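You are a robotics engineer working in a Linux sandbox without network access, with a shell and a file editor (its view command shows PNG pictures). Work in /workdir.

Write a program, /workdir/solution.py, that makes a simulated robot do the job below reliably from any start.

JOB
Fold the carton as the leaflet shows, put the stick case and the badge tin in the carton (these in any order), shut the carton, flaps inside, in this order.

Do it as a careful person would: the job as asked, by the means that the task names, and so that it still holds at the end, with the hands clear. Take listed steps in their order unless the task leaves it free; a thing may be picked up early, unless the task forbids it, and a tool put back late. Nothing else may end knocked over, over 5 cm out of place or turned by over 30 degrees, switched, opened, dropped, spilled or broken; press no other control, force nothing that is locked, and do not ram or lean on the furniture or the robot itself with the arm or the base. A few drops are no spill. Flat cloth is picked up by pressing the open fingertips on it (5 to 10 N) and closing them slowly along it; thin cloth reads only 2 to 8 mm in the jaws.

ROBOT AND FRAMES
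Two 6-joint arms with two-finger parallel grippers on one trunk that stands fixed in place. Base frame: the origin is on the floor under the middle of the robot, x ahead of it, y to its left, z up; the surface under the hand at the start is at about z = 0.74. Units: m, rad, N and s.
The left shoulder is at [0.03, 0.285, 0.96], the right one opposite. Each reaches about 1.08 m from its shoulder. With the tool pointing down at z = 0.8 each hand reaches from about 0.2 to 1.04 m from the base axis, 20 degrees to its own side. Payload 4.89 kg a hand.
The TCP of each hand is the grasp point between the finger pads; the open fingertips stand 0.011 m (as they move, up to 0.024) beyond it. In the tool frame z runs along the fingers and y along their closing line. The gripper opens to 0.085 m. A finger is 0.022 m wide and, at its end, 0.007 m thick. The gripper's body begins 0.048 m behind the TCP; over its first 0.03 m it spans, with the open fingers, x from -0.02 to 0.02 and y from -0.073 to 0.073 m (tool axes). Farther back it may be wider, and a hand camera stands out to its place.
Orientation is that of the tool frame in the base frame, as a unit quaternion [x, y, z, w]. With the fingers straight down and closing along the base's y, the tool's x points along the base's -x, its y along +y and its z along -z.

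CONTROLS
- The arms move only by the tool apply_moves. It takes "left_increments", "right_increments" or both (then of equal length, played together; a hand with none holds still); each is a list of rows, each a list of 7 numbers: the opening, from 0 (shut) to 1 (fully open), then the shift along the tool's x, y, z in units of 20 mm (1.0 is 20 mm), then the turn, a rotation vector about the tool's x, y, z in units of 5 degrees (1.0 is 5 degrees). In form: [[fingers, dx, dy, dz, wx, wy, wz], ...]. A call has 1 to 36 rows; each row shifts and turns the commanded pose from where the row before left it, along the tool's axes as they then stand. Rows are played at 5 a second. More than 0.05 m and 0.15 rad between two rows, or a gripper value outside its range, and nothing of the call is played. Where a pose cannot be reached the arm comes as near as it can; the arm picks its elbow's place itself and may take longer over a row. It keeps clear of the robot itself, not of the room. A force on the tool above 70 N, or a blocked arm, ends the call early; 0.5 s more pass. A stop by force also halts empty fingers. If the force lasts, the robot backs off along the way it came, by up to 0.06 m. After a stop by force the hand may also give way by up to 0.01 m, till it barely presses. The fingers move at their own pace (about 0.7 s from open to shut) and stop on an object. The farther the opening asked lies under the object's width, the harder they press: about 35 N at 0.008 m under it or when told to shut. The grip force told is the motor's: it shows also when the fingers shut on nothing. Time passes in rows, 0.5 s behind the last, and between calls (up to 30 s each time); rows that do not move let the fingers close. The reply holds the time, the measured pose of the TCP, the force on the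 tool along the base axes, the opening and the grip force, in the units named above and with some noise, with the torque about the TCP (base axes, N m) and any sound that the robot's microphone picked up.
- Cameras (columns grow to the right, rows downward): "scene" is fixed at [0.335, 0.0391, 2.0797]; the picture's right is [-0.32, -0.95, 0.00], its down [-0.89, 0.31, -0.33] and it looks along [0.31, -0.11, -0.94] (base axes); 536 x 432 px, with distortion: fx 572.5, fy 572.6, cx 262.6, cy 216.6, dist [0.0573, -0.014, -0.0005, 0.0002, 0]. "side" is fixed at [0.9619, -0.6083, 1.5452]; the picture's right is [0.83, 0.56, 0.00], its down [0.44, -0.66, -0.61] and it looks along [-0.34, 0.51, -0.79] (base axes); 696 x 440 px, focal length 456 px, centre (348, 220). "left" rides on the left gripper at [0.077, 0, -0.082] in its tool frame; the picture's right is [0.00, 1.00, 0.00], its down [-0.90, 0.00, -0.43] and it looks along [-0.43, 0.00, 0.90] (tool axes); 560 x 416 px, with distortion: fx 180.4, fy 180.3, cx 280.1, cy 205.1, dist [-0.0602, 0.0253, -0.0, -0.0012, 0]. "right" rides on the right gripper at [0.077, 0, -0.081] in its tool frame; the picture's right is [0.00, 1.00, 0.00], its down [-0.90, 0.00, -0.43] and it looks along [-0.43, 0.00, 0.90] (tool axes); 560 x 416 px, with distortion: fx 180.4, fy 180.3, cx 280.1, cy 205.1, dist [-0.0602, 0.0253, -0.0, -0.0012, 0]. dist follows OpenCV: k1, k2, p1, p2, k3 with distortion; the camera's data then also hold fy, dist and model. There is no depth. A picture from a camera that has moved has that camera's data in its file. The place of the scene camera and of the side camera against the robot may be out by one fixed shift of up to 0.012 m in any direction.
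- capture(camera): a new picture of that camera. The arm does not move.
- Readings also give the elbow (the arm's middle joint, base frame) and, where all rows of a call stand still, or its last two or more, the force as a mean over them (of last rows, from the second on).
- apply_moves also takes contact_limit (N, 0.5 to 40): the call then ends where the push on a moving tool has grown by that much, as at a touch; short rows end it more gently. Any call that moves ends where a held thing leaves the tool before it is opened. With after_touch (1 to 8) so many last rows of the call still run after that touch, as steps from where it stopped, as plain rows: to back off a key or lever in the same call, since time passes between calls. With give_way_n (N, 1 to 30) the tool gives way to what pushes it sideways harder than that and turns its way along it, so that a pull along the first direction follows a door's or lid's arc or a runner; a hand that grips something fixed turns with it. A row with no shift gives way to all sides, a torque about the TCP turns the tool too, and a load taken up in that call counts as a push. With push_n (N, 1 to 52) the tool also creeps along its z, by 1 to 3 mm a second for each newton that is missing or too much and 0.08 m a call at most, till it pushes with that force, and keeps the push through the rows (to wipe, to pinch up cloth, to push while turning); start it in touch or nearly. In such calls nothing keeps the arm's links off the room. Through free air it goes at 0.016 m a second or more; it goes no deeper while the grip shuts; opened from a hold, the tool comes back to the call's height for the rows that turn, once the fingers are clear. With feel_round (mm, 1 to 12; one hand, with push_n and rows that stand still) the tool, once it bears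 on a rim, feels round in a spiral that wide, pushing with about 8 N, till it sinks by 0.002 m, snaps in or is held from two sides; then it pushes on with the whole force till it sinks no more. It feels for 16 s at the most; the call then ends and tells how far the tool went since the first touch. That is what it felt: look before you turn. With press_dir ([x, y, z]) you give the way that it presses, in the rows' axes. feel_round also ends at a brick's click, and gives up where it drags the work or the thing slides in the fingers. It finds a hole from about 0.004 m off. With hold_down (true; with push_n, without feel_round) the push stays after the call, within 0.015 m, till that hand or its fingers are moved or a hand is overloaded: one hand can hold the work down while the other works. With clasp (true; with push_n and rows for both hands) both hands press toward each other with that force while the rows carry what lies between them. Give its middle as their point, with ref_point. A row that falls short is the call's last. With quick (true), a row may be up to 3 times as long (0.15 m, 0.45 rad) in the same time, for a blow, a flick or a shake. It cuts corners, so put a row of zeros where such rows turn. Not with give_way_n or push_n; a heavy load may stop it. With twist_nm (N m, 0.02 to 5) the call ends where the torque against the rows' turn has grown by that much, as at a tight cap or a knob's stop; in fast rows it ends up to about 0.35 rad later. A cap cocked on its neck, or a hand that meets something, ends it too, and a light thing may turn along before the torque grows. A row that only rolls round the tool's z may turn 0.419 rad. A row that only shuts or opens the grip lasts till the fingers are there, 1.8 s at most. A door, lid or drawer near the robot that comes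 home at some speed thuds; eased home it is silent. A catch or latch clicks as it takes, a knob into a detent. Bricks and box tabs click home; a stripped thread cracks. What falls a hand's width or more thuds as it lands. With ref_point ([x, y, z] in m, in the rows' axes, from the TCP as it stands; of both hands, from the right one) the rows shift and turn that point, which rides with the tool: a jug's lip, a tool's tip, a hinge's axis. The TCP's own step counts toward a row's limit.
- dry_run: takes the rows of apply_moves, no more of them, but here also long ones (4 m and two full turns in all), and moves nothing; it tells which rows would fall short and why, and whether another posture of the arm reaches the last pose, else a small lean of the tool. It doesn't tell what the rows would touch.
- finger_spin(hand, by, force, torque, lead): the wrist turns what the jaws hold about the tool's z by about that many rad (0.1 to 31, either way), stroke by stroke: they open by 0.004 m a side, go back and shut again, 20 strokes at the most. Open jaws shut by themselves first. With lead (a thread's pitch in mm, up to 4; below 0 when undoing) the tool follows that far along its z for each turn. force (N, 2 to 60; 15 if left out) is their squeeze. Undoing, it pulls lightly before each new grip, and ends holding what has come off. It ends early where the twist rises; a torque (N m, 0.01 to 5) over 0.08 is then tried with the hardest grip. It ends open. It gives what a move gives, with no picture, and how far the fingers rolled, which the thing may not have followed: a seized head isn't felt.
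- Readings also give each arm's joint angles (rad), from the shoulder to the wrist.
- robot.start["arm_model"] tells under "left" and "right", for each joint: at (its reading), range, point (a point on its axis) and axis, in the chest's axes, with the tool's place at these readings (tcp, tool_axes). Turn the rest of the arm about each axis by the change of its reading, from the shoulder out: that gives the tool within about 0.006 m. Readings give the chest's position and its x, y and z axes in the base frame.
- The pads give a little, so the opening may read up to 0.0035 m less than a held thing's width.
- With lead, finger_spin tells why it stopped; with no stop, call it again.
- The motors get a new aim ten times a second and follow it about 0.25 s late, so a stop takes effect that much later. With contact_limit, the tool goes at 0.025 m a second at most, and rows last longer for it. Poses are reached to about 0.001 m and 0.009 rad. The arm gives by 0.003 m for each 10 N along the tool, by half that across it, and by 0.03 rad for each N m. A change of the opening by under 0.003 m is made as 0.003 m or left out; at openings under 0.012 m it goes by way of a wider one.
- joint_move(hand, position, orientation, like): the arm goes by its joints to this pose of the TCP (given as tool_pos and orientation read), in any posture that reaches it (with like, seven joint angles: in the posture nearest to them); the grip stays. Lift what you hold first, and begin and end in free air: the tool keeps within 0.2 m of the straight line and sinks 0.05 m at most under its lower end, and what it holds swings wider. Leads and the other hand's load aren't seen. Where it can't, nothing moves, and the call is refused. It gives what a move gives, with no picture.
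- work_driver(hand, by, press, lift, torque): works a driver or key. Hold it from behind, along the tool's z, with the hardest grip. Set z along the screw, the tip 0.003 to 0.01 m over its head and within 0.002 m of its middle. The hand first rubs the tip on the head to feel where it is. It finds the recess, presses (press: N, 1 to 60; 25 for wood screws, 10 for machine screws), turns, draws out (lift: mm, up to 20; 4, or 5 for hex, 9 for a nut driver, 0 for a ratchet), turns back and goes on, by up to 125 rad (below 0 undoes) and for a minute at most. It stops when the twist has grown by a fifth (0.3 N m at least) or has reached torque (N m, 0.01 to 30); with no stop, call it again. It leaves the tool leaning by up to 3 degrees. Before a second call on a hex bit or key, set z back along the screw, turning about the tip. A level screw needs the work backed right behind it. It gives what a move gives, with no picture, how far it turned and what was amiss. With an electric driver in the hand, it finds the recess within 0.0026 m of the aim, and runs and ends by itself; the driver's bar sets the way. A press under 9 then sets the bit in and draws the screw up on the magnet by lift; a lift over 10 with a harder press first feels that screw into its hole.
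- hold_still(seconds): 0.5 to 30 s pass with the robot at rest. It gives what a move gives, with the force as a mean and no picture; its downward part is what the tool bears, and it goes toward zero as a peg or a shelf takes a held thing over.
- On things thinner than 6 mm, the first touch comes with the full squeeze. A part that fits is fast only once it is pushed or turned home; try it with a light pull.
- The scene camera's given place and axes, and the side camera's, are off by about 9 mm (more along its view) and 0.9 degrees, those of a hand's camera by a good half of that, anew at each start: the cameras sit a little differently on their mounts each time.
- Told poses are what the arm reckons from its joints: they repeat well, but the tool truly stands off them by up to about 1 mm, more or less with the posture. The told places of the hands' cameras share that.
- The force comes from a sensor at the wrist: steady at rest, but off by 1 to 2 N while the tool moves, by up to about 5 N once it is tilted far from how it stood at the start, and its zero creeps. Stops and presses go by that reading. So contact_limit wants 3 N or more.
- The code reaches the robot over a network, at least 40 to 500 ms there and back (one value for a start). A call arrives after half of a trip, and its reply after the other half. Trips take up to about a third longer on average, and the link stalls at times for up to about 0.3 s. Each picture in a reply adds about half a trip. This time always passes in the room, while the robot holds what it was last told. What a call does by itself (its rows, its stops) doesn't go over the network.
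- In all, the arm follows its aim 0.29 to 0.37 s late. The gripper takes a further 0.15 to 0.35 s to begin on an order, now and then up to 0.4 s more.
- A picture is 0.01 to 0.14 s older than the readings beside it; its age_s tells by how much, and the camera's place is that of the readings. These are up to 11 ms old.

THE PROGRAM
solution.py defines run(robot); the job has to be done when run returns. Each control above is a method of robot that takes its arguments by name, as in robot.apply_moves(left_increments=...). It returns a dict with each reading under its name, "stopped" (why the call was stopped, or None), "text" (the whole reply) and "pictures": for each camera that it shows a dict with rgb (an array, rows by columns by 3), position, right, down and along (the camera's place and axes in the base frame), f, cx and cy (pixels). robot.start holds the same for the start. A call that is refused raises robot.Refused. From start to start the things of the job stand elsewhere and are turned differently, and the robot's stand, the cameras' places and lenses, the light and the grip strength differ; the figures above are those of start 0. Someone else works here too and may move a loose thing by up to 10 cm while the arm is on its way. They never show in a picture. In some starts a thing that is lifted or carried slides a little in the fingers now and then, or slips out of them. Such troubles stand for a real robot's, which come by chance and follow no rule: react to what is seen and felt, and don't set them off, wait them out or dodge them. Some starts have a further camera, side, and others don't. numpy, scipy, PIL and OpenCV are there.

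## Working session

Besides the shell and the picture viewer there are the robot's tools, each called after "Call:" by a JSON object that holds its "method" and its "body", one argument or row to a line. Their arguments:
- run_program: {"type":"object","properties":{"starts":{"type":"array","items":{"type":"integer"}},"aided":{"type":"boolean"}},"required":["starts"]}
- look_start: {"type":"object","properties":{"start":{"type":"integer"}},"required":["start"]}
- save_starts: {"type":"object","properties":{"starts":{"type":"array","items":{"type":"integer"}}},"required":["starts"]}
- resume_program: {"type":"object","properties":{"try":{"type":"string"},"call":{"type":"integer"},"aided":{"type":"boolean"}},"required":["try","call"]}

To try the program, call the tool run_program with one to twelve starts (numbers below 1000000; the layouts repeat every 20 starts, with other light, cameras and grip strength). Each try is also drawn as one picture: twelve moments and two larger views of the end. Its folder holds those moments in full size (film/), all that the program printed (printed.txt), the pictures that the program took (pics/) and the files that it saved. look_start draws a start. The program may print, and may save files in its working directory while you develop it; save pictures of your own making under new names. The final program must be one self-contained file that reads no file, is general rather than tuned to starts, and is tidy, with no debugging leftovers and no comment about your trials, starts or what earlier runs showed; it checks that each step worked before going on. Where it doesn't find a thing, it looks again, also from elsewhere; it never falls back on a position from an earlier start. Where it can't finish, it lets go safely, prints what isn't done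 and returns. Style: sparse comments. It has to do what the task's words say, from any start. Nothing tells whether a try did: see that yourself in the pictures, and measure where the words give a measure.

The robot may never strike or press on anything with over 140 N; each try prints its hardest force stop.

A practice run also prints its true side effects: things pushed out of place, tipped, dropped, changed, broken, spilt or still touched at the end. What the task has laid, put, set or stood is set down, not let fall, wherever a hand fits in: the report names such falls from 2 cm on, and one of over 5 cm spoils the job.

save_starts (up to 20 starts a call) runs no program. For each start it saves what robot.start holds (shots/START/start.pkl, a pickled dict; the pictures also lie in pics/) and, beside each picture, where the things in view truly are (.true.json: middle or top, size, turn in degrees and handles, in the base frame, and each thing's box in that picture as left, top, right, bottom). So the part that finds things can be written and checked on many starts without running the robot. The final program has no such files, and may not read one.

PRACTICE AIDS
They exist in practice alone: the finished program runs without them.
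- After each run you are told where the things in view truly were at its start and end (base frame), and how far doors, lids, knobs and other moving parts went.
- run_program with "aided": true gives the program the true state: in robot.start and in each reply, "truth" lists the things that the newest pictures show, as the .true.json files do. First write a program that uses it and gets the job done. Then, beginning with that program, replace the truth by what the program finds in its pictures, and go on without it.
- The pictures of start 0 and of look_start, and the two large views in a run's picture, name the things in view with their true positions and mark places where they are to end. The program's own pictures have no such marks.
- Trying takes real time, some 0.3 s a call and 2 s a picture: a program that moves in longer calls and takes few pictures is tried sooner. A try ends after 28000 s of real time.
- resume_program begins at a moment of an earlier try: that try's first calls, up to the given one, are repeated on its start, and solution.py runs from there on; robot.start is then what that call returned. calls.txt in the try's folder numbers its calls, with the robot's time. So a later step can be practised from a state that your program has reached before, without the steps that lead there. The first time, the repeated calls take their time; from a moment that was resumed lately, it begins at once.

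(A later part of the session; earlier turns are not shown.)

Call:
{"method": "run_program", "body": {
  "starts": [200,201,202,203,204,205,206,207,208,209],
  "aided": false
}}

```text
start 200: the program ran to its end; ended at 838 s after 377 calls; force stops 0; side effects: none; picture: runs/073_start200/film.png
truly, at the start (base frame, m): carton middle [0.649, -0.096, 0.741], turned -7.0 degrees; stick case middle [0.76, -0.41, 0.748], turned -81.0 degrees; carton inside top [0.65, -0.094, 0.743], turned -7.0 degrees; badge tin middle [0.843, 0.298, 0.748], turned 98.0 degrees; carton left lid wing middle [0.58, 0.114, 0.741], turned to 0.0 degrees (shut 90.0, open 0.0); carton lid flap middle [0.686, 0.189, 0.741], turned to 0.0 degrees (shut 90.0, open 0.0); carton lid middle [0.674, 0.099, 0.741], turned to 0.0 degrees (shut 90.0, open 0.0); carton left back ear middle [0.557, 0.017, 0.741], turned to 0.0 degrees (shut 90.0, open 0.0); carton back wall middle [0.662, 0.004, 0.741], turned to -0.0 degrees (shut 90.0, open 0.0); carton right lid wing middle [0.769, 0.09, 0.741], turned to 0.0 degrees (shut 90.0, open 0.0); carton inner wall middle [0.63, -0.25, 0.741], turned to 0.0 degrees (shut 90.0, open 0.0); carton right back ear middle [0.767, -0.01, 0.741], turned to 0.0 degrees (shut 90.0, open 0.0); carton wall top middle [0.633, -0.223, 0.741], turned to -0.0 degrees (shut 90.0, open 0.0); carton left side middle [0.545, -0.083, 0.741], turned to -0.0 degrees (shut 90.0, open 0.0); carton front wall middle [0.637, -0.196, 0.741], turned to -0.0 degrees (shut 90.0, open 0.0); carton right front ear middle [0.741, -0.211, 0.741], turned to -0.0 degrees (shut 90.0, open 0.0)
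truly, at the end (base frame, m): carton middle [0.66, -0.144, 0.741], turned 0.0 degrees; stick case middle [0.637, -0.136, 0.751], turned -90.0 degrees; carton inside top [0.66, -0.142, 0.743], turned 0.0 degrees; badge tin middle [0.696, -0.139, 0.751], turned 98.0 degrees; carton wall top middle [0.66, -0.217, 0.79], turned to 88.5 degrees (shut 90.0, open 0.0); carton front wall middle [0.66, -0.22, 0.766], turned to 89.4 degrees (shut 90.0, open 0.0); carton inner wall middle [0.66, -0.213, 0.766], turned to 90.6 degrees (shut 90.0, open 0.0); carton left front ear middle [0.608, -0.217, 0.766], turned to 89.6 degrees (shut 90.0, open 0.0); carton lid flap middle [0.66, -0.209, 0.764], turned to 84.8 degrees (shut 90.0, open 0.0); carton right front ear middle [0.712, -0.217, 0.766], turned to 89.6 degrees (shut 90.0, open 0.0); carton lid middle [0.66, -0.137, 0.787], turned to 94.8 degrees (shut 90.0, open 0.0); carton left side middle [0.579, -0.143, 0.766], turned to 89.7 degrees (shut 90.0, open 0.0); carton left lid wing middle [0.583, -0.139, 0.768], turned to 89.5 degrees (shut 90.0, open 0.0); carton right lid wing middle [0.736, -0.139, 0.768], turned to 93.6 degrees (shut 90.0, open 0.0); carton right side middle [0.742, -0.144, 0.766], turned to 89.7 degrees (shut 90.0, open 0.0); carton left back ear middle [0.606, -0.07, 0.766], turned to 89.4 degrees (shut 90.0, open 0.0)
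truly, parts that move: carton left lid wing turns from 90 (shut) to 0 (open) degrees: 0 at the start, 0 to 162.9 on the way, 89.5 at the end; carton lid flap turns from 90 (shut) to 0 (open) degrees: 0 at the start, 0 to 100.4 on the way, 84.8 at the end; carton lid turns from 90 (shut) to 0 (open) degrees: 0 at the start, -9.1 to 94.8 on the way, 94.8 at the end; carton left back ear turns from 90 (shut) to 0 (open) degrees: 0 at the start, -27.9 to 136.6 on the way, 89.4 at the end; carton back wall turns from 90 (shut) to 0 (open) degrees: -0 at the start, -1.4 to 90.6 on the way, 87.5 at the end; carton right lid wing turns from 90 (shut) to 0 (open) degrees: 0 at the start, 0 to 160.7 on the way, 93.6 at the end; carton inner wall turns from 90 (shut) to 0 (open) degrees: 0 at the start, 0 to 121.3 on the way, 90.6 at the end; carton right back ear turns from 90 (shut) to 0 (open) degrees: 0 at the start, -23.7 to 138.1 on the way, 89.4 at the end

start 201: the program ran to its end; ended at 883 s after 358 calls; force stops 0; side effects: none; picture: runs/073_start201/film.png
truly, at the start (base frame, m): carton middle [0.693, 0.011, 0.741], turned 33.0 degrees; stick case middle [0.911, -0.181, 0.748], turned -40.0 degrees; carton inside top [0.692, 0.012, 0.743], turned 33.0 degrees; badge tin middle [0.724, 0.427, 0.748], turned 15.0 degrees; carton lid flap middle [0.536, 0.251, 0.741], turned to 0.0 degrees (shut 90.0, open 0.0); carton right lid wing middle [0.664, 0.229, 0.741], turned to 0.0 degrees (shut 90.0, open 0.0); carton lid middle [0.586, 0.175, 0.741], turned to -0.0 degrees (shut 90.0, open 0.0); carton left front ear middle [0.661, -0.133, 0.741], turned to -0.0 degrees (shut 90.0, open 0.0); carton left lid wing middle [0.504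, 0.125, 0.741], turned to 0.0 degrees (shut 90.0, open 0.0); carton inner wall middle [0.779, -0.119, 0.741], turned to 0.0 degrees (shut 90.0, open 0.0); carton wall top middle [0.764, -0.097, 0.741], turned to -0.0 degrees (shut 90.0, open 0.0); carton front wall middle [0.749, -0.074, 0.741], turned to -0.0 degrees (shut 90.0, open 0.0); carton right back ear middle [0.726, 0.152, 0.741], turned to 0.0 degrees (shut 90.0, open 0.0); carton back wall middle [0.638, 0.095, 0.741], turned to -0.0 degrees (shut 90.0, open 0.0); carton left side middle [0.605, -0.048, 0.741], turned to 0.0 degrees (shut 90.0, open 0.0); carton left back ear middle [0.55, 0.036, 0.741], turned to 0.0 degrees (shut 90.0, open 0.0)
truly, at the end (base frame, m): carton middle [0.664, -0.053, 0.741], turned 0.0 degrees; stick case middle [0.641, -0.047, 0.751], turned -90.0 degrees; carton inside top [0.664, -0.051, 0.743], turned 0.0 degrees; badge tin middle [0.701, -0.049, 0.751], turned 15.0 degrees; carton wall top middle [0.664, -0.126, 0.79], turned to 88.6 degrees (shut 90.0, open 0.0); carton front wall middle [0.664, -0.13, 0.766], turned to 89.4 degrees (shut 90.0, open 0.0); carton inner wall middle [0.664, -0.122, 0.766], turned to 90.5 degrees (shut 90.0, open 0.0); carton left front ear middle [0.612, -0.126, 0.766], turned to 89.6 degrees (shut 90.0, open 0.0); carton lid flap middle [0.664, -0.118, 0.764], turned to 84.8 degrees (shut 90.0, open 0.0); carton right front ear middle [0.717, -0.126, 0.766], turned to 89.6 degrees (shut 90.0, open 0.0); carton lid middle [0.664, -0.046, 0.786], turned to 94.8 degrees (shut 90.0, open 0.0); carton left side middle [0.582, -0.053, 0.766], turned to 89.7 degrees (shut 90.0, open 0.0); carton left lid wing middle [0.587, -0.048,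 0.768], turned to 89.7 degrees (shut 90.0, open 0.0); carton right lid wing middle [0.739, -0.048, 0.768], turned to 95.8 degrees (shut 90.0, open 0.0); carton right side middle [0.746, -0.052, 0.766], turned to 89.7 degrees (shut 90.0, open 0.0); carton left back ear middle [0.609, 0.021, 0.766], turned to 89.4 degrees (shut 90.0, open 0.0)
truly, parts that move: carton lid flap turns from 90 (shut) to 0 (open) degrees: 0 at the start, 0 to 101.3 on the way, 84.8 at the end; carton right lid wing turns from 90 (shut) to 0 (open) degrees: 0 at the start, 0 to 163.8 on the way, 95.8 at the end; carton lid turns from 90 (shut) to 0 (open) degrees: -0 at the start, -8.8 to 94.8 on the way, 94.8 at the end; carton left front ear turns from 90 (shut) to 0 (open) degrees: -0 at the start, -32.6 to 138.5 on the way, 89.6 at the end; carton left lid wing turns from 90 (shut) to 0 (open) degrees: 0 at the start, 0 to 159.8 on the way, 89.7 at the end; carton inner wall turns from 90 (shut) to 0 (open) degrees: 0 at the start, 0 to 120.8 on the way, 90.5 at the end; carton wall top turns from 90 (shut) to 0 (open) degrees: -0 at the start, -0.4 to 90 on the way, 88.6 at the end; carton front wall turns from 90 (shut) to 0 (open) degrees: -0 at the start, -0 to 91.9 on the way, 89.4 at the end

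start 202: the program ran to its end; ended at 888 s after 357 calls; force stops 0; side effects: none; picture: runs/073_start202/film.png
truly, at the start (base frame, m): carton middle [0.64, 0.012, 0.741], turned -19.0 degrees; stick case middle [0.607, -0.318, 0.748], turned -50.0 degrees; carton inside top [0.641, 0.013, 0.743], turned -19.0 degrees; badge tin middle [0.621, 0.467, 0.748], turned -131.0 degrees; carton left lid wing middle [0.615, 0.231, 0.741], turned to 0.0 degrees (shut 90.0, open 0.0); carton lid flap middle [0.734, 0.283, 0.741], turned to 0.0 degrees (shut 90.0, open 0.0); carton lid middle [0.704, 0.197, 0.741], turned to 0.0 degrees (shut 90.0, open 0.0); carton left back ear middle [0.573, 0.141, 0.741], turned to 0.0 degrees (shut 90.0, open 0.0); carton back wall middle [0.673, 0.107, 0.741], turned to -0.0 degrees (shut 90.0, open 0.0); carton right lid wing middle [0.795, 0.169, 0.741], turned to 0.0 degrees (shut 90.0, open 0.0); carton inner wall middle [0.59, -0.135, 0.741], turned to 0.0 degrees (shut 90.0, open 0.0); carton wall top middle [0.598, -0.109, 0.741], turned to -0.0 degrees (shut 90.0, open 0.0); carton front wall middle [0.607, -0.083, 0.741], turned to -0.0 degrees (shut 90.0, open 0.0); carton left front ear middle [0.507, -0.051, 0.741], turned to -0.0 degrees (shut 90.0, open 0.0); carton right back ear middle [0.772, 0.072, 0.741], turned to 0.0 degrees (shut 90.0, open 0.0); carton left side middle [0.54, 0.046, 0.741], turned to -0.0 degrees (shut 90.0, open 0.0)
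truly, at the end (base frame, m): carton middle [0.561, -0.079, 0.741], turned 0.0 degrees; stick case middle [0.537, -0.073, 0.751], turned -90.0 degrees; carton inside top [0.561, -0.077, 0.743], turned 0.0 degrees; badge tin middle [0.599, -0.075, 0.751], turned -131.0 degrees; carton wall top middle [0.561, -0.152, 0.79], turned to 89.0 degrees (shut 90.0, open 0.0); carton front wall middle [0.561, -0.156, 0.766], turned to 89.4 degrees (shut 90.0, open 0.0); carton inner wall middle [0.561, -0.148, 0.766], turned to 90.1 degrees (shut 90.0, open 0.0); carton lid flap middle [0.561, -0.144, 0.766], turned to 85.6 degrees (shut 90.0, open 0.0); carton left front ear middle [0.509, -0.152, 0.766], turned to 89.6 degrees (shut 90.0, open 0.0); carton right front ear middle [0.614, -0.152, 0.766], turned to 89.6 degrees (shut 90.0, open 0.0); carton lid middle [0.561, -0.072, 0.787], turned to 94.1 degrees (shut 90.0, open 0.0); carton left lid wing middle [0.484, -0.074, 0.769], turned to 89.8 degrees (shut 90.0, open 0.0); carton left side middle [0.48, -0.079, 0.766], turned to 89.5 degrees (shut 90.0, open 0.0); carton right lid wing middle [0.637, -0.074, 0.769], turned to 94.2 degrees (shut 90.0, open 0.0); carton right side middle [0.643, -0.079, 0.766], turned to 89.5 degrees (shut 90.0, open 0.0); carton back wall middle [0.561, -0.001, 0.766], turned to 87.5 degrees (shut 90.0, open 0.0)
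truly, parts that move: carton left lid wing turns from 90 (shut) to 0 (open) degrees: 0 at the start, 0 to 161.9 on the way, 89.8 at the end; carton lid flap turns from 90 (shut) to 0 (open) degrees: 0 at the start, 0 to 102.6 on the way, 85.6 at the end; carton lid turns from 90 (shut) to 0 (open) degrees: 0 at the start, -10.7 to 94.1 on the way, 94.1 at the end; carton left back ear turns from 90 (shut) to 0 (open) degrees: 0 at the start, -28.6 to 136.5 on the way, 89.6 at the end; carton back wall turns from 90 (shut) to 0 (open) degrees: -0 at the start, -1.2 to 90.6 on the way, 87.5 at the end; carton right lid wing turns from 90 (shut) to 0 (open) degrees: 0 at the start, 0 to 161.1 on the way, 94.2 at the end; carton inner wall turns from 90 (shut) to 0 (open) degrees: 0 at the start, 0 to 121.7 on the way, 90.1 at the end; carton wall top turns from 90 (shut) to 0 (open) degrees: -0 at the start, -0.2 to 92.8 on the way, 89 at the end

start 203: the program ran to its end; ended at 881 s after 374 calls; force stops 0; side effects: none; picture: runs/073_start203/film.png
truly, at the start (base frame, m): carton middle [0.708, 0.063, 0.741], turned 8.0 degrees; stick case middle [0.636, -0.277, 0.748], turned -82.0 degrees; carton inside top [0.708, 0.064, 0.743], turned 8.0 degrees; badge tin middle [0.768, 0.457, 0.748], turned -68.0 degrees; carton lid flap middle [0.668, 0.347, 0.741], turned to 0.0 degrees (shut 90.0, open 0.0); carton lid middle [0.681, 0.257, 0.741], turned to 0.0 degrees (shut 90.0, open 0.0); carton right lid wing middle [0.775, 0.273, 0.741], turned to 0.0 degrees (shut 90.0, open 0.0); carton left front ear middle [0.618, -0.053, 0.741], turned to -0.0 degrees (shut 90.0, open 0.0); carton left lid wing middle [0.586, 0.247, 0.741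], turned to 0.0 degrees (shut 90.0, open 0.0); carton back wall middle [0.694, 0.162, 0.741], turned to -0.0 degrees (shut 90.0, open 0.0); carton inner wall middle [0.729, -0.091, 0.741], turned to 0.0 degrees (shut 90.0, open 0.0); carton right back ear middle [0.799, 0.176, 0.741], turned to 0.0 degrees (shut 90.0, open 0.0); carton wall top middle [0.726, -0.064, 0.741], turned to -0.0 degrees (shut 90.0, open 0.0); carton front wall middle [0.722, -0.037, 0.741], turned to -0.0 degrees (shut 90.0, open 0.0); carton left side middle [0.603, 0.048, 0.741], turned to -0.0 degrees (shut 90.0, open 0.0); carton left back ear middle [0.59, 0.147, 0.741], turned to 0.0 degrees (shut 90.0, open 0.0)
truly, at the end (base frame, m): carton middle [0.659, -0.053, 0.741], turned -1.0 degrees; stick case middle [0.635, -0.047, 0.751], turned -90.0 degrees; carton inside top [0.659, -0.051, 0.743], turned -1.0 degrees; carton wall top middle [0.658, -0.126, 0.79], turned to 88.6 degrees (shut 90.0, open 0.0); carton front wall middle [0.658, -0.129, 0.766], turned to 89.4 degrees (shut 90.0, open 0.0); carton inner wall middle [0.658, -0.122, 0.766], turned to 90.6 degrees (shut 90.0, open 0.0); carton lid flap middle [0.658, -0.118, 0.764], turned to 84.8 degrees (shut 90.0, open 0.0); carton left front ear middle [0.606, -0.125, 0.766], turned to 89.6 degrees (shut 90.0, open 0.0); carton right front ear middle [0.711, -0.127, 0.766], turned to 89.6 degrees (shut 90.0, open 0.0); carton lid middle [0.659, -0.046, 0.787], turned to 94.8 degrees (shut 90.0, open 0.0); carton left side middle [0.578, -0.052, 0.766], turned to 89.7 degrees (shut 90.0, open 0.0); carton left lid wing middle [0.582, -0.047, 0.768], turned to 90.0 degrees (shut 90.0, open 0.0); carton right lid wing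 middle [0.735, -0.049, 0.768], turned to 94.4 degrees (shut 90.0, open 0.0); carton right side middle [0.741, -0.053, 0.766], turned to 89.7 degrees (shut 90.0, open 0.0); carton back wall middle [0.66, 0.025, 0.766], turned to 87.5 degrees (shut 90.0, open 0.0); carton left back ear middle [0.605, 0.021, 0.766], turned to 89.4 degrees (shut 90.0, open 0.0)
truly, parts that move: carton lid flap turns from 90 (shut) to 0 (open) degrees: 0 at the start, 0 to 100.8 on the way, 84.8 at the end; carton lid turns from 90 (shut) to 0 (open) degrees: 0 at the start, -11.5 to 94.9 on the way, 94.8 at the end; carton right lid wing turns from 90 (shut) to 0 (open) degrees: 0 at the start, 0 to 161.4 on the way, 94.4 at the end; carton left front ear turns from 90 (shut) to 0 (open) degrees: -0 at the start, -33.3 to 138.8 on the way, 89.6 at the end; carton left lid wing turns from 90 (shut) to 0 (open) degrees: 0 at the start, 0 to 160 on the way, 90 at the end; carton back wall turns from 90 (shut) to 0 (open) degrees: -0 at the start, -1.2 to 90.6 on the way, 87.5 at the end; carton inner wall turns from 90 (shut) to 0 (open) degrees: 0 at the start, 0 to 121.2 on the way, 90.6 at the end; carton right back ear turns from 90 (shut) to 0 (open) degrees: 0 at the start, -24.6 to 139.7 on the way, 89.4 at the end

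start 204: the program ran to its end; ended at 975 s after 360 calls; force stops 0; side effects: none; picture: runs/073_start204/film.png
truly, at the start (base frame, m): carton middle [0.847, 0.176, 0.741], turned 165.0 degrees; stick case middle [0.776, -0.277, 0.748], turned 160.0 degrees; carton inside top [0.847, 0.175, 0.743], turned 165.0 degrees; badge tin middle [0.798, 0.42, 0.748], turned -112.0 degrees; carton right lid wing middle [0.704, 0.008, 0.741], turned to 0.0 degrees (shut 90.0, open 0.0); carton lid flap middle [0.774, -0.101, 0.741], turned to 0.0 degrees (shut 90.0, open 0.0); carton right front ear middle [0.772, 0.302, 0.741], turned to -0.0 degrees (shut 90.0, open 0.0); carton right side middle [0.745, 0.203, 0.741], turned to -0.0 degrees (shut 90.0, open 0.0); carton lid middle [0.797, -0.013, 0.741], turned to 0.0 degrees (shut 90.0, open 0.0)
truly, at the end (base frame, m): carton middle [0.714, 0.011, 0.741], turned 179.0 degrees; stick case middle [0.691, 0.013, 0.751], turned 89.0 degrees; carton inside top [0.714, 0.009, 0.743], turned 179.0 degrees; badge tin middle [0.751, 0.008, 0.751], turned -113.0 degrees; carton wall top middle [0.716, 0.085, 0.79], turned to 88.5 degrees (shut 90.0, open 0.0); carton front wall middle [0.716, 0.088, 0.766], turned to 89.4 degrees (shut 90.0, open 0.0); carton inner wall middle [0.716, 0.081, 0.766], turned to 90.7 degrees (shut 90.0, open 0.0); carton right front ear middle [0.663, 0.085, 0.766], turned to 89.6 degrees (shut 90.0, open 0.0); carton lid flap middle [0.716, 0.076, 0.764], turned to 84.8 degrees (shut 90.0, open 0.0); carton left front ear middle [0.768, 0.083, 0.766], turned to 89.6 degrees (shut 90.0, open 0.0); carton lid middle [0.714, 0.004, 0.787], turned to 94.8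 degrees (shut 90.0, open 0.0); carton right side middle [0.633, 0.013, 0.766], turned to 89.6 degrees (shut 90.0, open 0.0); carton right lid wing middle [0.637, 0.008, 0.768], turned to 89.7 degrees (shut 90.0, open 0.0); carton left lid wing middle [0.79, 0.005, 0.768], turned to 94.9 degrees (shut 90.0, open 0.0); carton left side middle [0.796, 0.009, 0.766], turned to 89.6 degrees (shut 90.0, open 0.0); carton right back ear middle [0.658, -0.061, 0.766], turned to 89.4 degrees (shut 90.0, open 0.0)
truly, parts that move: carton right lid wing turns from 90 (shut) to 0 (open) degrees: 0 at the start, 0 to 162.2 on the way, 89.7 at the end; carton lid flap turns from 90 (shut) to 0 (open) degrees: 0 at the start, -0.3 to 100.9 on the way, 84.8 at the end; carton right front ear turns from 90 (shut) to 0 (open) degrees: -0 at the start, -40.7 to 137.6 on the way, 89.6 at the end; carton right side turns from 90 (shut) to 0 (open) degrees: -0 at the start, -0 to 149.6 on the way, 89.6 at the end; carton lid turns from 90 (shut) to 0 (open) degrees: 0 at the start, -6.5 to 94.8 on the way, 94.8 at the end; carton right back ear turns from 90 (shut) to 0 (open) degrees: 0 at the start, -40.7 to 136.4 on the way, 89.4 at the end; carton back wall turns from 90 (shut) to 0 (open) degrees: -0 at the start, -1 to 90.6 on the way, 87.5 at the end; carton front wall turns from 90 (shut) to 0 (open) degrees: -0 at the start, -0 to 91.6 on the way, 89.4 at the end

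start 205: the program ran to its end; ended at 868 s after 360 calls; force stops 0; side effects: none; picture: runs/073_start205/film.png
truly, at the start (base frame, m): carton middle [0.683, -0.025, 0.741], turned 29.0 degrees; stick case middle [0.833, -0.443, 0.748], turned 164.0 degrees; carton inside top [0.682, -0.024, 0.743], turned 29.0 degrees; badge tin middle [0.792, 0.239, 0.748], turned 54.0 degrees; carton right lid wing middle [0.67, 0.195, 0.741], turned to 0.0 degrees (shut 90.0, open 0.0); carton lid middle [0.588, 0.146, 0.741], turned to 0.0 degrees (shut 90.0, open 0.0); carton lid flap middle [0.544, 0.226, 0.741], turned to 0.0 degrees (shut 90.0, open 0.0); carton right back ear middle [0.727, 0.113, 0.741], turned to 0.0 degrees (shut 90.0, open 0.0); carton back wall middle [0.634, 0.063, 0.741], turned to -0.0 degrees (shut 90.0, open 0.0); carton left lid wing middle [0.503, 0.103, 0.741], turned to 0.0 degrees (shut 90.0, open 0.0); carton left front ear middle [0.641, -0.166, 0.741], turned to -0.0 degrees (shut 90.0, open 0.0); carton right side middle [0.776, 0.026, 0.741], turned to -0.0 degrees (shut 90.0, open 0.0); carton left back ear middle [0.542, 0.011, 0.741], turned to 0.0 degrees (shut 90.0, open 0.0); carton inner wall middle [0.758, -0.161, 0.741], turned to 0.0 degrees (shut 90.0, open 0.0); carton wall top middle [0.745, -0.138, 0.741], turned to -0.0 degrees (shut 90.0, open 0.0); carton front wall middle [0.732, -0.114, 0.741], turned to -0.0 degrees (shut 90.0, open 0.0)
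truly, at the end (base frame, m): carton middle [0.614, -0.066, 0.741], turned 1.0 degrees; stick case middle [0.592, -0.063, 0.751], turned 91.0 degrees; carton inside top [0.614, -0.064, 0.743], turned 1.0 degrees; badge tin middle [0.654, -0.062, 0.751], turned 55.0 degrees; carton wall top middle [0.615, -0.14, 0.79], turned to 88.6 degrees (shut 90.0, open 0.0); carton front wall middle [0.616, -0.143, 0.766], turned to 89.4 degrees (shut 90.0, open 0.0); carton inner wall middle [0.615, -0.136, 0.766], turned to 90.6 degrees (shut 90.0, open 0.0); carton left front ear middle [0.563, -0.14, 0.766], turned to 89.6 degrees (shut 90.0, open 0.0); carton lid flap middle [0.615, -0.131, 0.765], turned to 85.1 degrees (shut 90.0, open 0.0); carton right front ear middle [0.668, -0.139, 0.766], turned to 89.6 degrees (shut 90.0, open 0.0); carton lid middle [0.614, -0.059, 0.787], turned to 94.6 degrees (shut 90.0, open 0.0); carton left side middle [0.533, -0.067, 0.766], turned to 89.6 degrees (shut 90.0, open 0.0); carton left lid wing middle [0.537, -0.062, 0.768], turned to 89.1 degrees (shut 90.0, open 0.0); carton right lid wing middle [0.69, -0.06, 0.769], turned to 94.7 degrees (shut 90.0, open 0.0); carton right side middle [0.696, -0.065, 0.766], turned to 89.6 degrees (shut 90.0, open 0.0); carton left back ear middle [0.559, 0.007, 0.766], turned to 89.4 degrees (shut 90.0, open 0.0)
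truly, parts that move: carton right lid wing turns from 90 (shut) to 0 (open) degrees: 0 at the start, 0 to 162 on the way, 94.7 at the end; carton lid turns from 90 (shut) to 0 (open) degrees: 0 at the start, -8.8 to 94.6 on the way, 94.6 at the end; carton lid flap turns from 90 (shut) to 0 (open) degrees: 0 at the start, -0.1 to 99.7 on the way, 85.1 at the end; carton right back ear turns from 90 (shut) to 0 (open) degrees: 0 at the start, -26.2 to 138.3 on the way, 89.4 at the end; carton back wall turns from 90 (shut) to 0 (open) degrees: -0 at the start, -1.2 to 90.6 on the way, 87.5 at the end; carton left lid wing turns from 90 (shut) to 0 (open) degrees: 0 at the start, 0 to 162.6 on the way, 89.1 at the end; carton left front ear turns from 90 (shut) to 0 (open) degrees: -0 at the start, -36.6 to 139.4 on the way, 89.6 at the end; carton right side turns from 90 (shut) to 0 (open) degrees: -0 at the start, -0 to 145.5 on the way, 89.6 at the end

start 206: the program ran to its end; ended at 811 s after 368 calls; force stops 0; side effects: none; picture: runs/073_start206/film.png
truly, at the start (base frame, m): carton middle [0.663, -0.05, 0.741], turned 8.0 degrees; stick case middle [0.861, -0.063, 0.748], turned 154.0 degrees; carton inside top [0.663, -0.048, 0.743], turned 8.0 degrees; badge tin middle [0.846, 0.116, 0.748], turned 86.0 degrees; carton inner wall middle [0.685, -0.204, 0.741], turned to 0.0 degrees (shut 90.0, open 0.0); carton left lid wing middle [0.54, 0.133, 0.741], turned to 0.0 degrees (shut 90.0, open 0.0); carton wall top middle [0.682, -0.177, 0.741], turned to -0.0 degrees (shut 90.0, open 0.0); carton left front ear middle [0.573, -0.167, 0.741], turned to -0.0 degrees (shut 90.0, open 0.0); carton front wall middle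 [0.678, -0.15, 0.741], turned to -0.0 degrees (shut 90.0, open 0.0); carton lid middle [0.635, 0.144, 0.741], turned to 0.0 degrees (shut 90.0, open 0.0); carton lid flap middle [0.622, 0.234, 0.741], turned to 0.0 degrees (shut 90.0, open 0.0); carton left back ear middle [0.545, 0.034, 0.741], turned to 0.0 degrees (shut 90.0, open 0.0); carton back wall middle [0.649, 0.05, 0.741], turned to -0.0 degrees (shut 90.0, open 0.0); carton right front ear middle [0.782, -0.136, 0.741], turned to -0.0 degrees (shut 90.0, open 0.0); carton left side middle [0.559, -0.065, 0.741], turned to -0.0 degrees (shut 90.0, open 0.0); carton right lid wing middle [0.729, 0.161, 0.741], turned to 0.0 degrees (shut 90.0, open 0.0)
truly, at the end (base frame, m): carton middle [0.663, -0.086, 0.741], turned 1.0 degrees; stick case middle [0.641, -0.086, 0.751], turned -89.0 degrees; carton inside top [0.663, -0.085, 0.743], turned 1.0 degrees; badge tin middle [0.7, -0.082, 0.751], turned 89.0 degrees; carton wall top middle [0.665, -0.16, 0.79], turned to 88.5 degrees (shut 90.0, open 0.0); carton front wall middle [0.665, -0.163, 0.766], turned to 89.4 degrees (shut 90.0, open 0.0); carton inner wall middle [0.664, -0.156, 0.766], turned to 90.6 degrees (shut 90.0, open 0.0); carton left front ear middle [0.612, -0.161, 0.766], turned to 89.6 degrees (shut 90.0, open 0.0); carton lid flap middle [0.664, -0.152, 0.764], turned to 84.8 degrees (shut 90.0, open 0.0); carton right front ear middle [0.717, -0.159, 0.766], turned to 89.6 degrees (shut 90.0, open 0.0); carton lid middle [0.663, -0.079, 0.787], turned to 94.8 degrees (shut 90.0, open 0.0); carton left side middle [0.582, -0.088, 0.766], turned to 89.6 degrees (shut 90.0, open 0.0); carton left lid wing middle [0.586, -0.083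, 0.768], turned to 90.1 degrees (shut 90.0, open 0.0); carton right lid wing middle [0.739, -0.08, 0.768], turned to 93.2 degrees (shut 90.0, open 0.0); carton right side middle [0.745, -0.085, 0.766], turned to 89.6 degrees (shut 90.0, open 0.0); carton left back ear middle [0.607, -0.014, 0.766], turned to 89.5 degrees (shut 90.0, open 0.0)
truly, parts that move: carton inner wall turns from 90 (shut) to 0 (open) degrees: 0 at the start, 0 to 121.2 on the way, 90.6 at the end; carton left lid wing turns from 90 (shut) to 0 (open) degrees: 0 at the start, 0 to 159.3 on the way, 90.1 at the end; carton wall top turns from 90 (shut) to 0 (open) degrees: -0 at the start, -0.1 to 92.1 on the way, 88.5 at the end; carton left front ear turns from 90 (shut) to 0 (open) degrees: -0 at the start, -27.9 to 138.5 on the way, 89.6 at the end; carton front wall turns from 90 (shut) to 0 (open) degrees: -0 at the start, -0 to 92.2 on the way, 89.4 at the end; carton lid turns from 90 (shut) to 0 (open) degrees: 0 at the start, -10.1 to 94.8 on the way, 94.8 at the end; carton lid flap turns from 90 (shut) to 0 (open) degrees: 0 at the start, 0 to 101.4 on the way, 84.8 at the end; carton left back ear turns from 90 (shut) to 0 (open) degrees: 0 at the start, -27.9 to 136.4 on the way, 89.5 at the end

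start 207: the program ran to its end; ended at 927 s after 364 calls; force stops 0; side effects: none; picture: runs/073_start207/film.png
truly, at the start (base frame, m): carton middle [0.771, -0.06, 0.741], turned -22.0 degrees; stick case middle [0.69, -0.434, 0.748], turned -14.0 degrees; carton inside top [0.772, -0.059, 0.743], turned -22.0 degrees; badge tin middle [0.768, 0.315, 0.748], turned -120.0 degrees; carton left front ear middle [0.635, -0.115, 0.741], turned to -0.0 degrees (shut 90.0, open 0.0); carton inner wall middle [0.712, -0.204, 0.741], turned to 0.0 degrees (shut 90.0, open 0.0); carton wall top middle [0.722, -0.179, 0.741], turned to -0.0 degrees (shut 90.0, open 0.0); carton front wall middle [0.733, -0.154, 0.741], turned to -0.0 degrees (shut 90.0, open 0.0); carton left lid wing middle [0.759, 0.16, 0.741], turned to 0.0 degrees (shut 90.0, open 0.0); carton left back ear middle [0.712, 0.073, 0.741], turned to 0.0 degrees (shut 90.0, open 0.0); carton left side middle [0.674, -0.02, 0.741], turned to -0.0 degrees (shut 90.0, open 0.0); carton lid middle [0.846, 0.121, 0.741], turned to 0.0 degrees (shut 90.0, open 0.0); carton lid flap middle [0.881, 0.205, 0.741], turned to 0.0 degrees (shut 90.0, open 0.0); carton right front ear middle [0.83, -0.195, 0.741], turned to -0.0 degrees (shut 90.0, open 0.0); carton back wall middle [0.81, 0.033, 0.741], turned to -0.0 degrees (shut 90.0, open 0.0); carton right side middle [0.869, -0.101, 0.741], turned to -0.0 degrees (shut 90.0, open 0.0)
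truly, at the end (base frame, m): carton middle [0.716, -0.024, 0.741], turned 2.0 degrees; stick case middle [0.694, -0.02, 0.751], turned -88.0 degrees; carton inside top [0.716, -0.022, 0.743], turned 2.0 degrees; badge tin middle [0.752, -0.018, 0.751], turned -113.0 degrees; carton wall top middle [0.719, -0.097, 0.79], turned to 88.4 degrees (shut 90.0, open 0.0); carton front wall middle [0.719, -0.101, 0.766], turned to 89.4 degrees (shut 90.0, open 0.0); carton left front ear middle [0.666, -0.099, 0.766], turned to 89.6 degrees (shut 90.0, open 0.0); carton inner wall middle [0.718, -0.094, 0.766], turned to 90.8 degrees (shut 90.0, open 0.0); carton lid flap middle [0.718, -0.089, 0.764], turned to 84.8 degrees (shut 90.0, open 0.0); carton right front ear middle [0.771, -0.095, 0.766], turned to 89.6 degrees (shut 90.0, open 0.0); carton lid middle [0.716, -0.017, 0.787], turned to 94.8 degrees (shut 90.0, open 0.0); carton left side middle [0.634, -0.027, 0.766], turned to 89.7 degrees (shut 90.0, open 0.0); carton left lid wing middle [0.639, -0.022, 0.768], turned to 89.4 degrees (shut 90.0, open 0.0); carton right lid wing middle [0.791, -0.016, 0.768], turned to 95.4 degrees (shut 90.0, open 0.0); carton right side middle [0.798, -0.021, 0.766], turned to 89.6 degrees (shut 90.0, open 0.0); carton left back ear middle [0.659, 0.047, 0.766], turned to 89.4 degrees (shut 90.0, open 0.0)
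truly, parts that move: carton left front ear turns from 90 (shut) to 0 (open) degrees: -0 at the start, -35.3 to 137.8 on the way, 89.6 at the end; carton inner wall turns from 90 (shut) to 0 (open) degrees: 0 at the start, 0 to 120.6 on the way, 90.8 at the end; carton wall top turns from 90 (shut) to 0 (open) degrees: -0 at the start, -0.1 to 88.7 on the way, 88.4 at the end; carton front wall turns from 90 (shut) to 0 (open) degrees: -0 at the start, -0 to 92 on the way, 89.4 at the end; carton left lid wing turns from 90 (shut) to 0 (open) degrees: 0 at the start, 0 to 160.6 on the way, 89.4 at the end; carton left back ear turns from 90 (shut) to 0 (open) degrees: 0 at the start, -35.3 to 138.5 on the way, 89.4 at the end; carton left side turns from 90 (shut) to 0 (open) degrees: -0 at the start, -0 to 148.4 on the way, 89.7 at the end; carton lid turns from 90 (shut) to 0 (open) degrees: 0 at the start, -7.8 to 94.8 on the way, 94.8 at the end

start 208: the program ran to its end; ended at 942 s after 351 calls; force stops 0; side effects: none; picture: runs/073_start208/film.png
truly, at the start (base frame, m): carton middle [0.652, 0.089, 0.741], turned 11.0 degrees; stick case middle [0.579, -0.197, 0.748], turned 174.0 degrees; carton inside top [0.651, 0.091, 0.743], turned 11.0 degrees; badge tin middle [0.712, 0.434, 0.748], turned 116.0 degrees; carton lid middle [0.613, 0.282, 0.741], turned to 0.0 degrees (shut 90.0, open 0.0); carton lid flap middle [0.596, 0.371, 0.741], turned to 0.0 degrees (shut 90.0, open 0.0); carton right lid wing middle [0.706, 0.303, 0.741], turned to 0.0 degrees (shut 90.0, open 0.0); carton left lid wing middle [0.519, 0.266, 0.741], turned to 0.0 degrees (shut 90.0, open 0.0); carton back wall middle [0.632, 0.188,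 0.741], turned to -0.0 degrees (shut 90.0, open 0.0); carton right back ear middle [0.736, 0.208, 0.741], turned to 0.0 degrees (shut 90.0, open 0.0); carton left back ear middle [0.529, 0.167, 0.741], turned to 0.0 degrees (shut 90.0, open 0.0); carton left front ear middle [0.568, -0.032, 0.741], turned to -0.0 degrees (shut 90.0, open 0.0); carton right side middle [0.755, 0.11, 0.741], turned to -0.0 degrees (shut 90.0, open 0.0); carton left side middle [0.548, 0.069, 0.741], turned to -0.0 degrees (shut 90.0, open 0.0); carton inner wall middle [0.682, -0.063, 0.741], turned to 0.0 degrees (shut 90.0, open 0.0); carton wall top middle [0.677, -0.036, 0.741], turned to -0.0 degrees (shut 90.0, open 0.0)
truly, at the end (base frame, m): carton middle [0.566, -0.032, 0.741], turned 0.0 degrees; stick case middle [0.543, -0.025, 0.751], turned 91.0 degrees; carton inside top [0.566, -0.03, 0.743], turned 0.0 degrees; badge tin middle [0.605, -0.029, 0.751], turned 116.0 degrees; carton wall top middle [0.566, -0.106, 0.79], turned to 88.8 degrees (shut 90.0, open 0.0); carton front wall middle [0.566, -0.109, 0.766], turned to 89.4 degrees (shut 90.0, open 0.0); carton inner wall middle [0.566, -0.102, 0.766], turned to 90.3 degrees (shut 90.0, open 0.0); carton left front ear middle [0.514, -0.106, 0.766], turned to 89.6 degrees (shut 90.0, open 0.0); carton lid flap middle [0.566, -0.097, 0.765], turned to 85.4 degrees (shut 90.0, open 0.0); carton right front ear middle [0.619, -0.105, 0.766], turned to 89.6 degrees (shut 90.0, open 0.0); carton lid middle [0.566, -0.025, 0.787], turned to 94.3 degrees (shut 90.0, open 0.0); carton left side middle [0.485, -0.032, 0.766], turned to 89.5 degrees (shut 90.0, open 0.0); carton left lid wing middle [0.489, -0.027, 0.769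], turned to 90.1 degrees (shut 90.0, open 0.0); carton right lid wing middle [0.642, -0.027, 0.769], turned to 94.4 degrees (shut 90.0, open 0.0); carton right side middle [0.648, -0.032, 0.766], turned to 89.5 degrees (shut 90.0, open 0.0); carton left back ear middle [0.512, 0.041, 0.766], turned to 89.4 degrees (shut 90.0, open 0.0)
truly, parts that move: carton lid turns from 90 (shut) to 0 (open) degrees: 0 at the start, -4.6 to 94.3 on the way, 94.3 at the end; carton lid flap turns from 90 (shut) to 0 (open) degrees: 0 at the start, 0 to 103.8 on the way, 85.4 at the end; carton right lid wing turns from 90 (shut) to 0 (open) degrees: 0 at the start, 0 to 161.2 on the way, 94.4 at the end; carton left lid wing turns from 90 (shut) to 0 (open) degrees: 0 at the start, 0 to 161.1 on the way, 90.1 at the end; carton back wall turns from 90 (shut) to 0 (open) degrees: -0 at the start, -1.1 to 90.6 on the way, 87.5 at the end; carton right back ear turns from 90 (shut) to 0 (open) degrees: 0 at the start, -25.1 to 139.1 on the way, 90.1 at the end; carton left back ear turns from 90 (shut) to 0 (open) degrees: 0 at the start, -41.9 to 138.7 on the way, 89.4 at the end; carton left front ear turns from 90 (shut) to 0 (open) degrees: -0 at the start, -41.9 to 138.7 on the way, 89.6 at the end

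start 209: the program ran to its end; ended at 774 s after 332 calls; force stops 0; side effects: none; picture: runs/073_start209/film.png
truly, at the start (base frame, m): carton middle [0.653, 0.039, 0.741], turned 155.0 degrees; stick case middle [0.794, -0.376, 0.748], turned -135.0 degrees; carton inside top [0.652, 0.037, 0.743], turned 155.0 degrees; badge tin middle [0.798, 0.346, 0.748], turned -104.0 degrees; carton inner wall middle [0.719, 0.179, 0.741], turned to 0.0 degrees (shut 90.0, open 0.0); carton lid middle [0.57, -0.139, 0.741], turned to 0.0 degrees (shut 90.0, open 0.0); carton lid flap middle [0.531, -0.221, 0.741], turned to 0.0 degrees (shut 90.0, open 0.0); carton right lid wing middle [0.482, -0.101, 0.741], turned to 0.0 degrees (shut 90.0, open 0.0); carton wall top middle [0.708, 0.155, 0.741], turned to -0.0 degrees (shut 90.0, open 0.0); carton left lid wing middle [0.655, -0.182, 0.741], turned to 0.0 degrees (shut 90.0, open 0.0); carton right front ear middle [0.601, 0.176, 0.741], turned to -0.0 degrees (shut 90.0, open 0.0); carton back wall middle [0.61, -0.053, 0.741], turned to -0.0 degrees (shut 90.0, open 0.0); carton front wall middle [0.696, 0.13, 0.741], turned to -0.0 degrees (shut 90.0, open 0.0); carton right back ear middle [0.515, -0.007, 0.741], turned to 0.0 degrees (shut 90.0, open 0.0); carton left back ear middle [0.706, -0.097, 0.741], turned to 0.0 degrees (shut 90.0, open 0.0); carton left front ear middle [0.792, 0.087, 0.741], turned to -0.0 degrees (shut 90.0, open 0.0)
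truly, at the end (base frame, m): carton middle [0.563, 0.07, 0.741], turned -177.0 degrees; stick case middle [0.54, 0.068, 0.751], turned 92.0 degrees; carton inside top [0.563, 0.068, 0.743], turned -177.0 degrees; badge tin middle [0.597, 0.069, 0.751], turned -101.0 degrees; carton wall top middle [0.559, 0.144, 0.79], turned to 88.7 degrees (shut 90.0, open 0.0); carton front wall middle [0.559, 0.147, 0.766], turned to 89.4 degrees (shut 90.0, open 0.0); carton inner wall middle [0.559, 0.14, 0.766], turned to 90.5 degrees (shut 90.0, open 0.0); carton lid flap middle [0.56, 0.135, 0.764], turned to 84.8 degrees (shut 90.0, open 0.0); carton right front ear middle [0.507, 0.141, 0.766], turned to 89.6 degrees (shut 90.0, open 0.0); carton left front ear middle [0.612, 0.146, 0.766], turned to 89.6 degrees (shut 90.0, open 0.0); carton lid middle [0.563, 0.063, 0.786], turned to 94.8 degrees (shut 90.0, open 0.0); carton right side middle [0.481, 0.066, 0.766], turned to 89.7 degrees (shut 90.0, open 0.0); carton right lid wing middle [0.486, 0.062, 0.768], turned to 90.1 degrees (shut 90.0, open 0.0); carton left lid wing middle [0.638, 0.069, 0.768], turned to 94.4 degrees (shut 90.0, open 0.0); carton left side middle [0.644, 0.074, 0.766], turned to 89.7 degrees (shut 90.0, open 0.0); carton back wall middle [0.566, -0.007, 0.766], turned to 87.5 degrees (shut 90.0, open 0.0)
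truly, parts that move: carton inner wall turns from 90 (shut) to 0 (open) degrees: 0 at the start, 0 to 120.8 on the way, 90.5 at the end; carton lid turns from 90 (shut) to 0 (open) degrees: 0 at the start, -8.7 to 94.8 on the way, 94.8 at the end; carton lid flap turns from 90 (shut) to 0 (open) degrees: 0 at the start, -0.1 to 100.1 on the way, 84.8 at the end; carton right lid wing turns from 90 (shut) to 0 (open) degrees: 0 at the start, 0 to 163.4 on the way, 90.1 at the end; carton wall top turns from 90 (shut) to 0 (open) degrees: -0 at the start, -0 to 89 on the way, 88.7 at the end; carton left lid wing turns from 90 (shut) to 0 (open) degrees: 0 at the start, 0 to 162.1 on the way, 94.4 at the end; carton right front ear turns from 90 (shut) to 0 (open) degrees: -0 at the start, -27.9 to 137.7 on the way, 89.6 at the end; carton back wall turns from 90 (shut) to 0 (open) degrees: -0 at the start, -1 to 90.6 on the way, 87.5 at the end
```

```bash
cd /workdir; wc -c runs/073_*/printed.txt; ls runs/073_start203/pics | tail -24 | tr '\n' ' '; ls runs/073_start203/film
```

```text
0 runs/073_start200/printed.txt
0 runs/073_start201/printed.txt
0 runs/073_start202/printed.txt
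0 runs/073_start203/printed.txt
0 runs/073_start204/printed.txt
0 runs/073_start205/printed.txt
0 runs/073_start206/printed.txt
0 runs/073_start207/printed.txt
0 runs/073_start208/printed.txt
0 runs/073_start209/printed.txt
0 total
356_right.json 356_right.png 366_right.json 366_right.png 369_right.json 369_right.png 370_left.json 370_left.png 373_right.json 373_right.png 383_right.json 383_right.png 386_right.json 386_right.png 387_left.json 387_left.png 400_right.json 400_right.png 401_left.json 401_left.png 424_right.json 424_right.png 425_left.json 425_left.png 00_0s.png
01_38s.png
02_65s.png
03_104s.png
04_131s.png
05_201s.png
06_261s.png
07_367s.png
08_460s.png
09_640s.png
10_762s.png
11_881s.png
```

View /workdir/runs/073_start203/film.png

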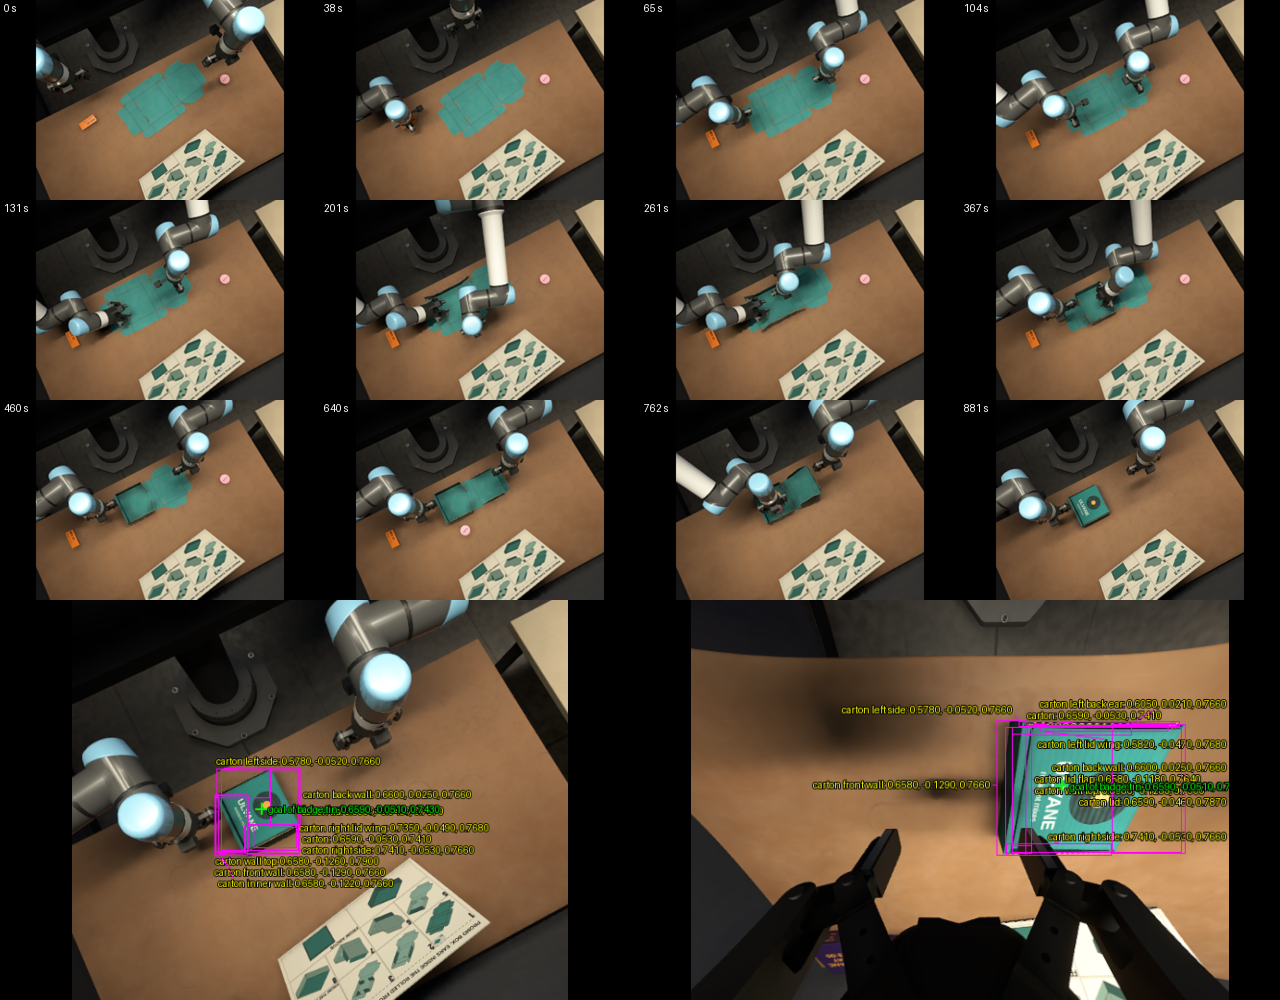

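```bash
cd /workdir; cat > dev/sheet.py <<'E'
import cv2, glob, sys, numpy as np, re
tiles=[]
for d in sorted(glob.glob('/workdir/runs/%s_*'%sys.argv[1])):
    files=sorted(glob.glob(d+'/pics/*.png'),key=lambda f:int(f.split('/')[-1].split('_')[0]))
    ims=[cv2.imread(f) for f in files[-7:]]
    row=[cv2.resize(ims[k][30:330,130:430],(210,210)) for k in (0,)]
    a,b=ims[-2:]
    teal=lambda i:((i[...,1].astype(int)-i[...,2])>20).sum()
    row.append(cv2.resize(max((a,b),key=teal)[30:386,30:530],(295,210)))
    t=np.hstack(row); cv2.putText(t,d.split('start')[-1],(4,18),0,0.6,(255,255,255),2); tiles.append(t)
while len(tiles)%3: tiles.append(tiles[0]*0)
cv2.imwrite('/workdir/pics/sheet_%s.png'%sys.argv[1],np.vstack([np.hstack(tiles[k:k+3]) for k in range(0,len(tiles),3)]))
E
python3 dev/sheet.py 073
```

```text
(no output)
```

View /workdir/pics/sheet_073.png

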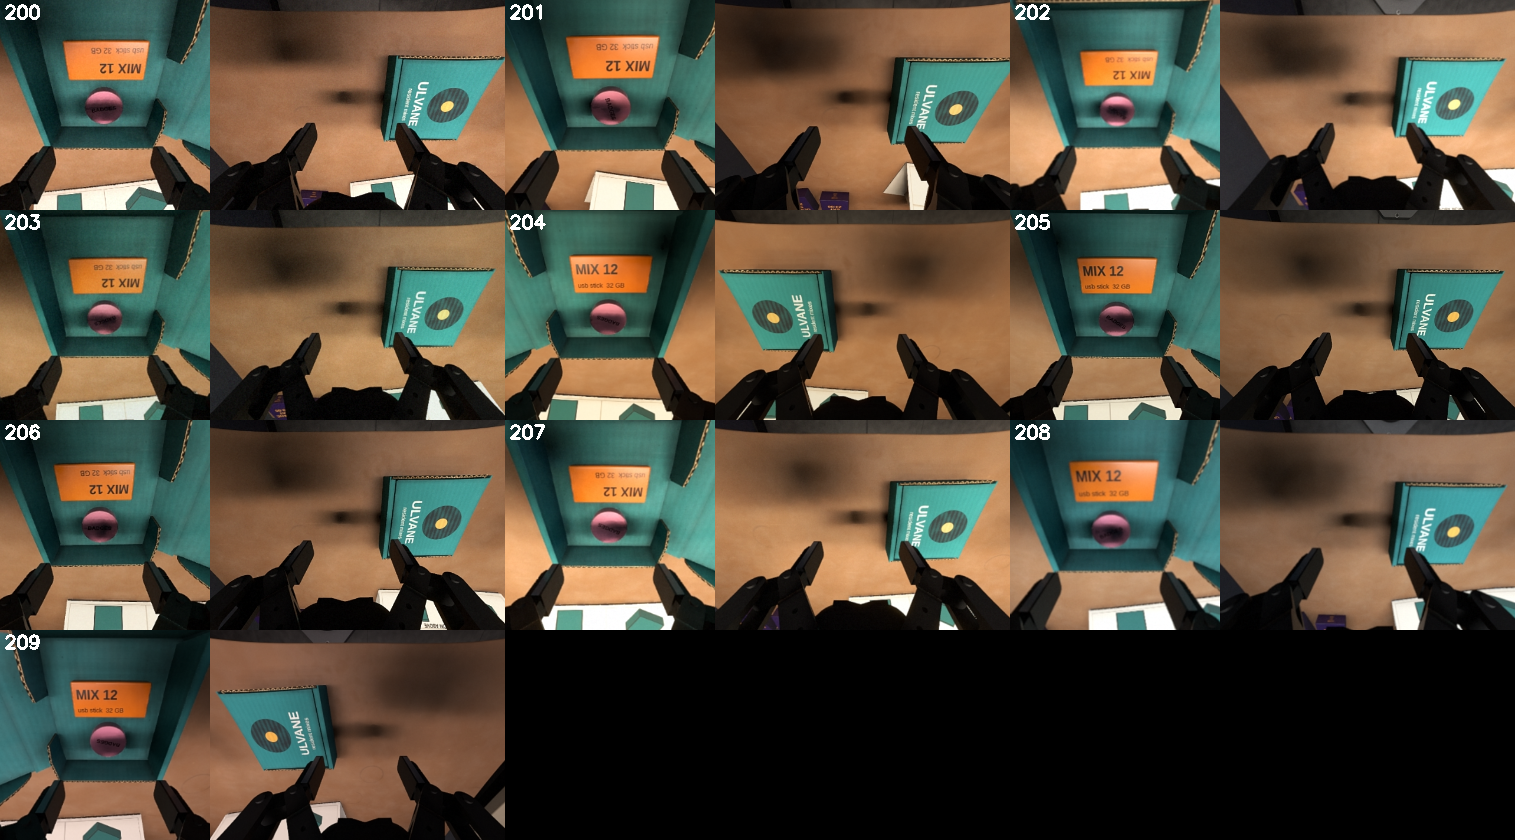

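```bash
cd /workdir; cmp solution.py dev/solution_v4.py && echo same
```

```text
same
```

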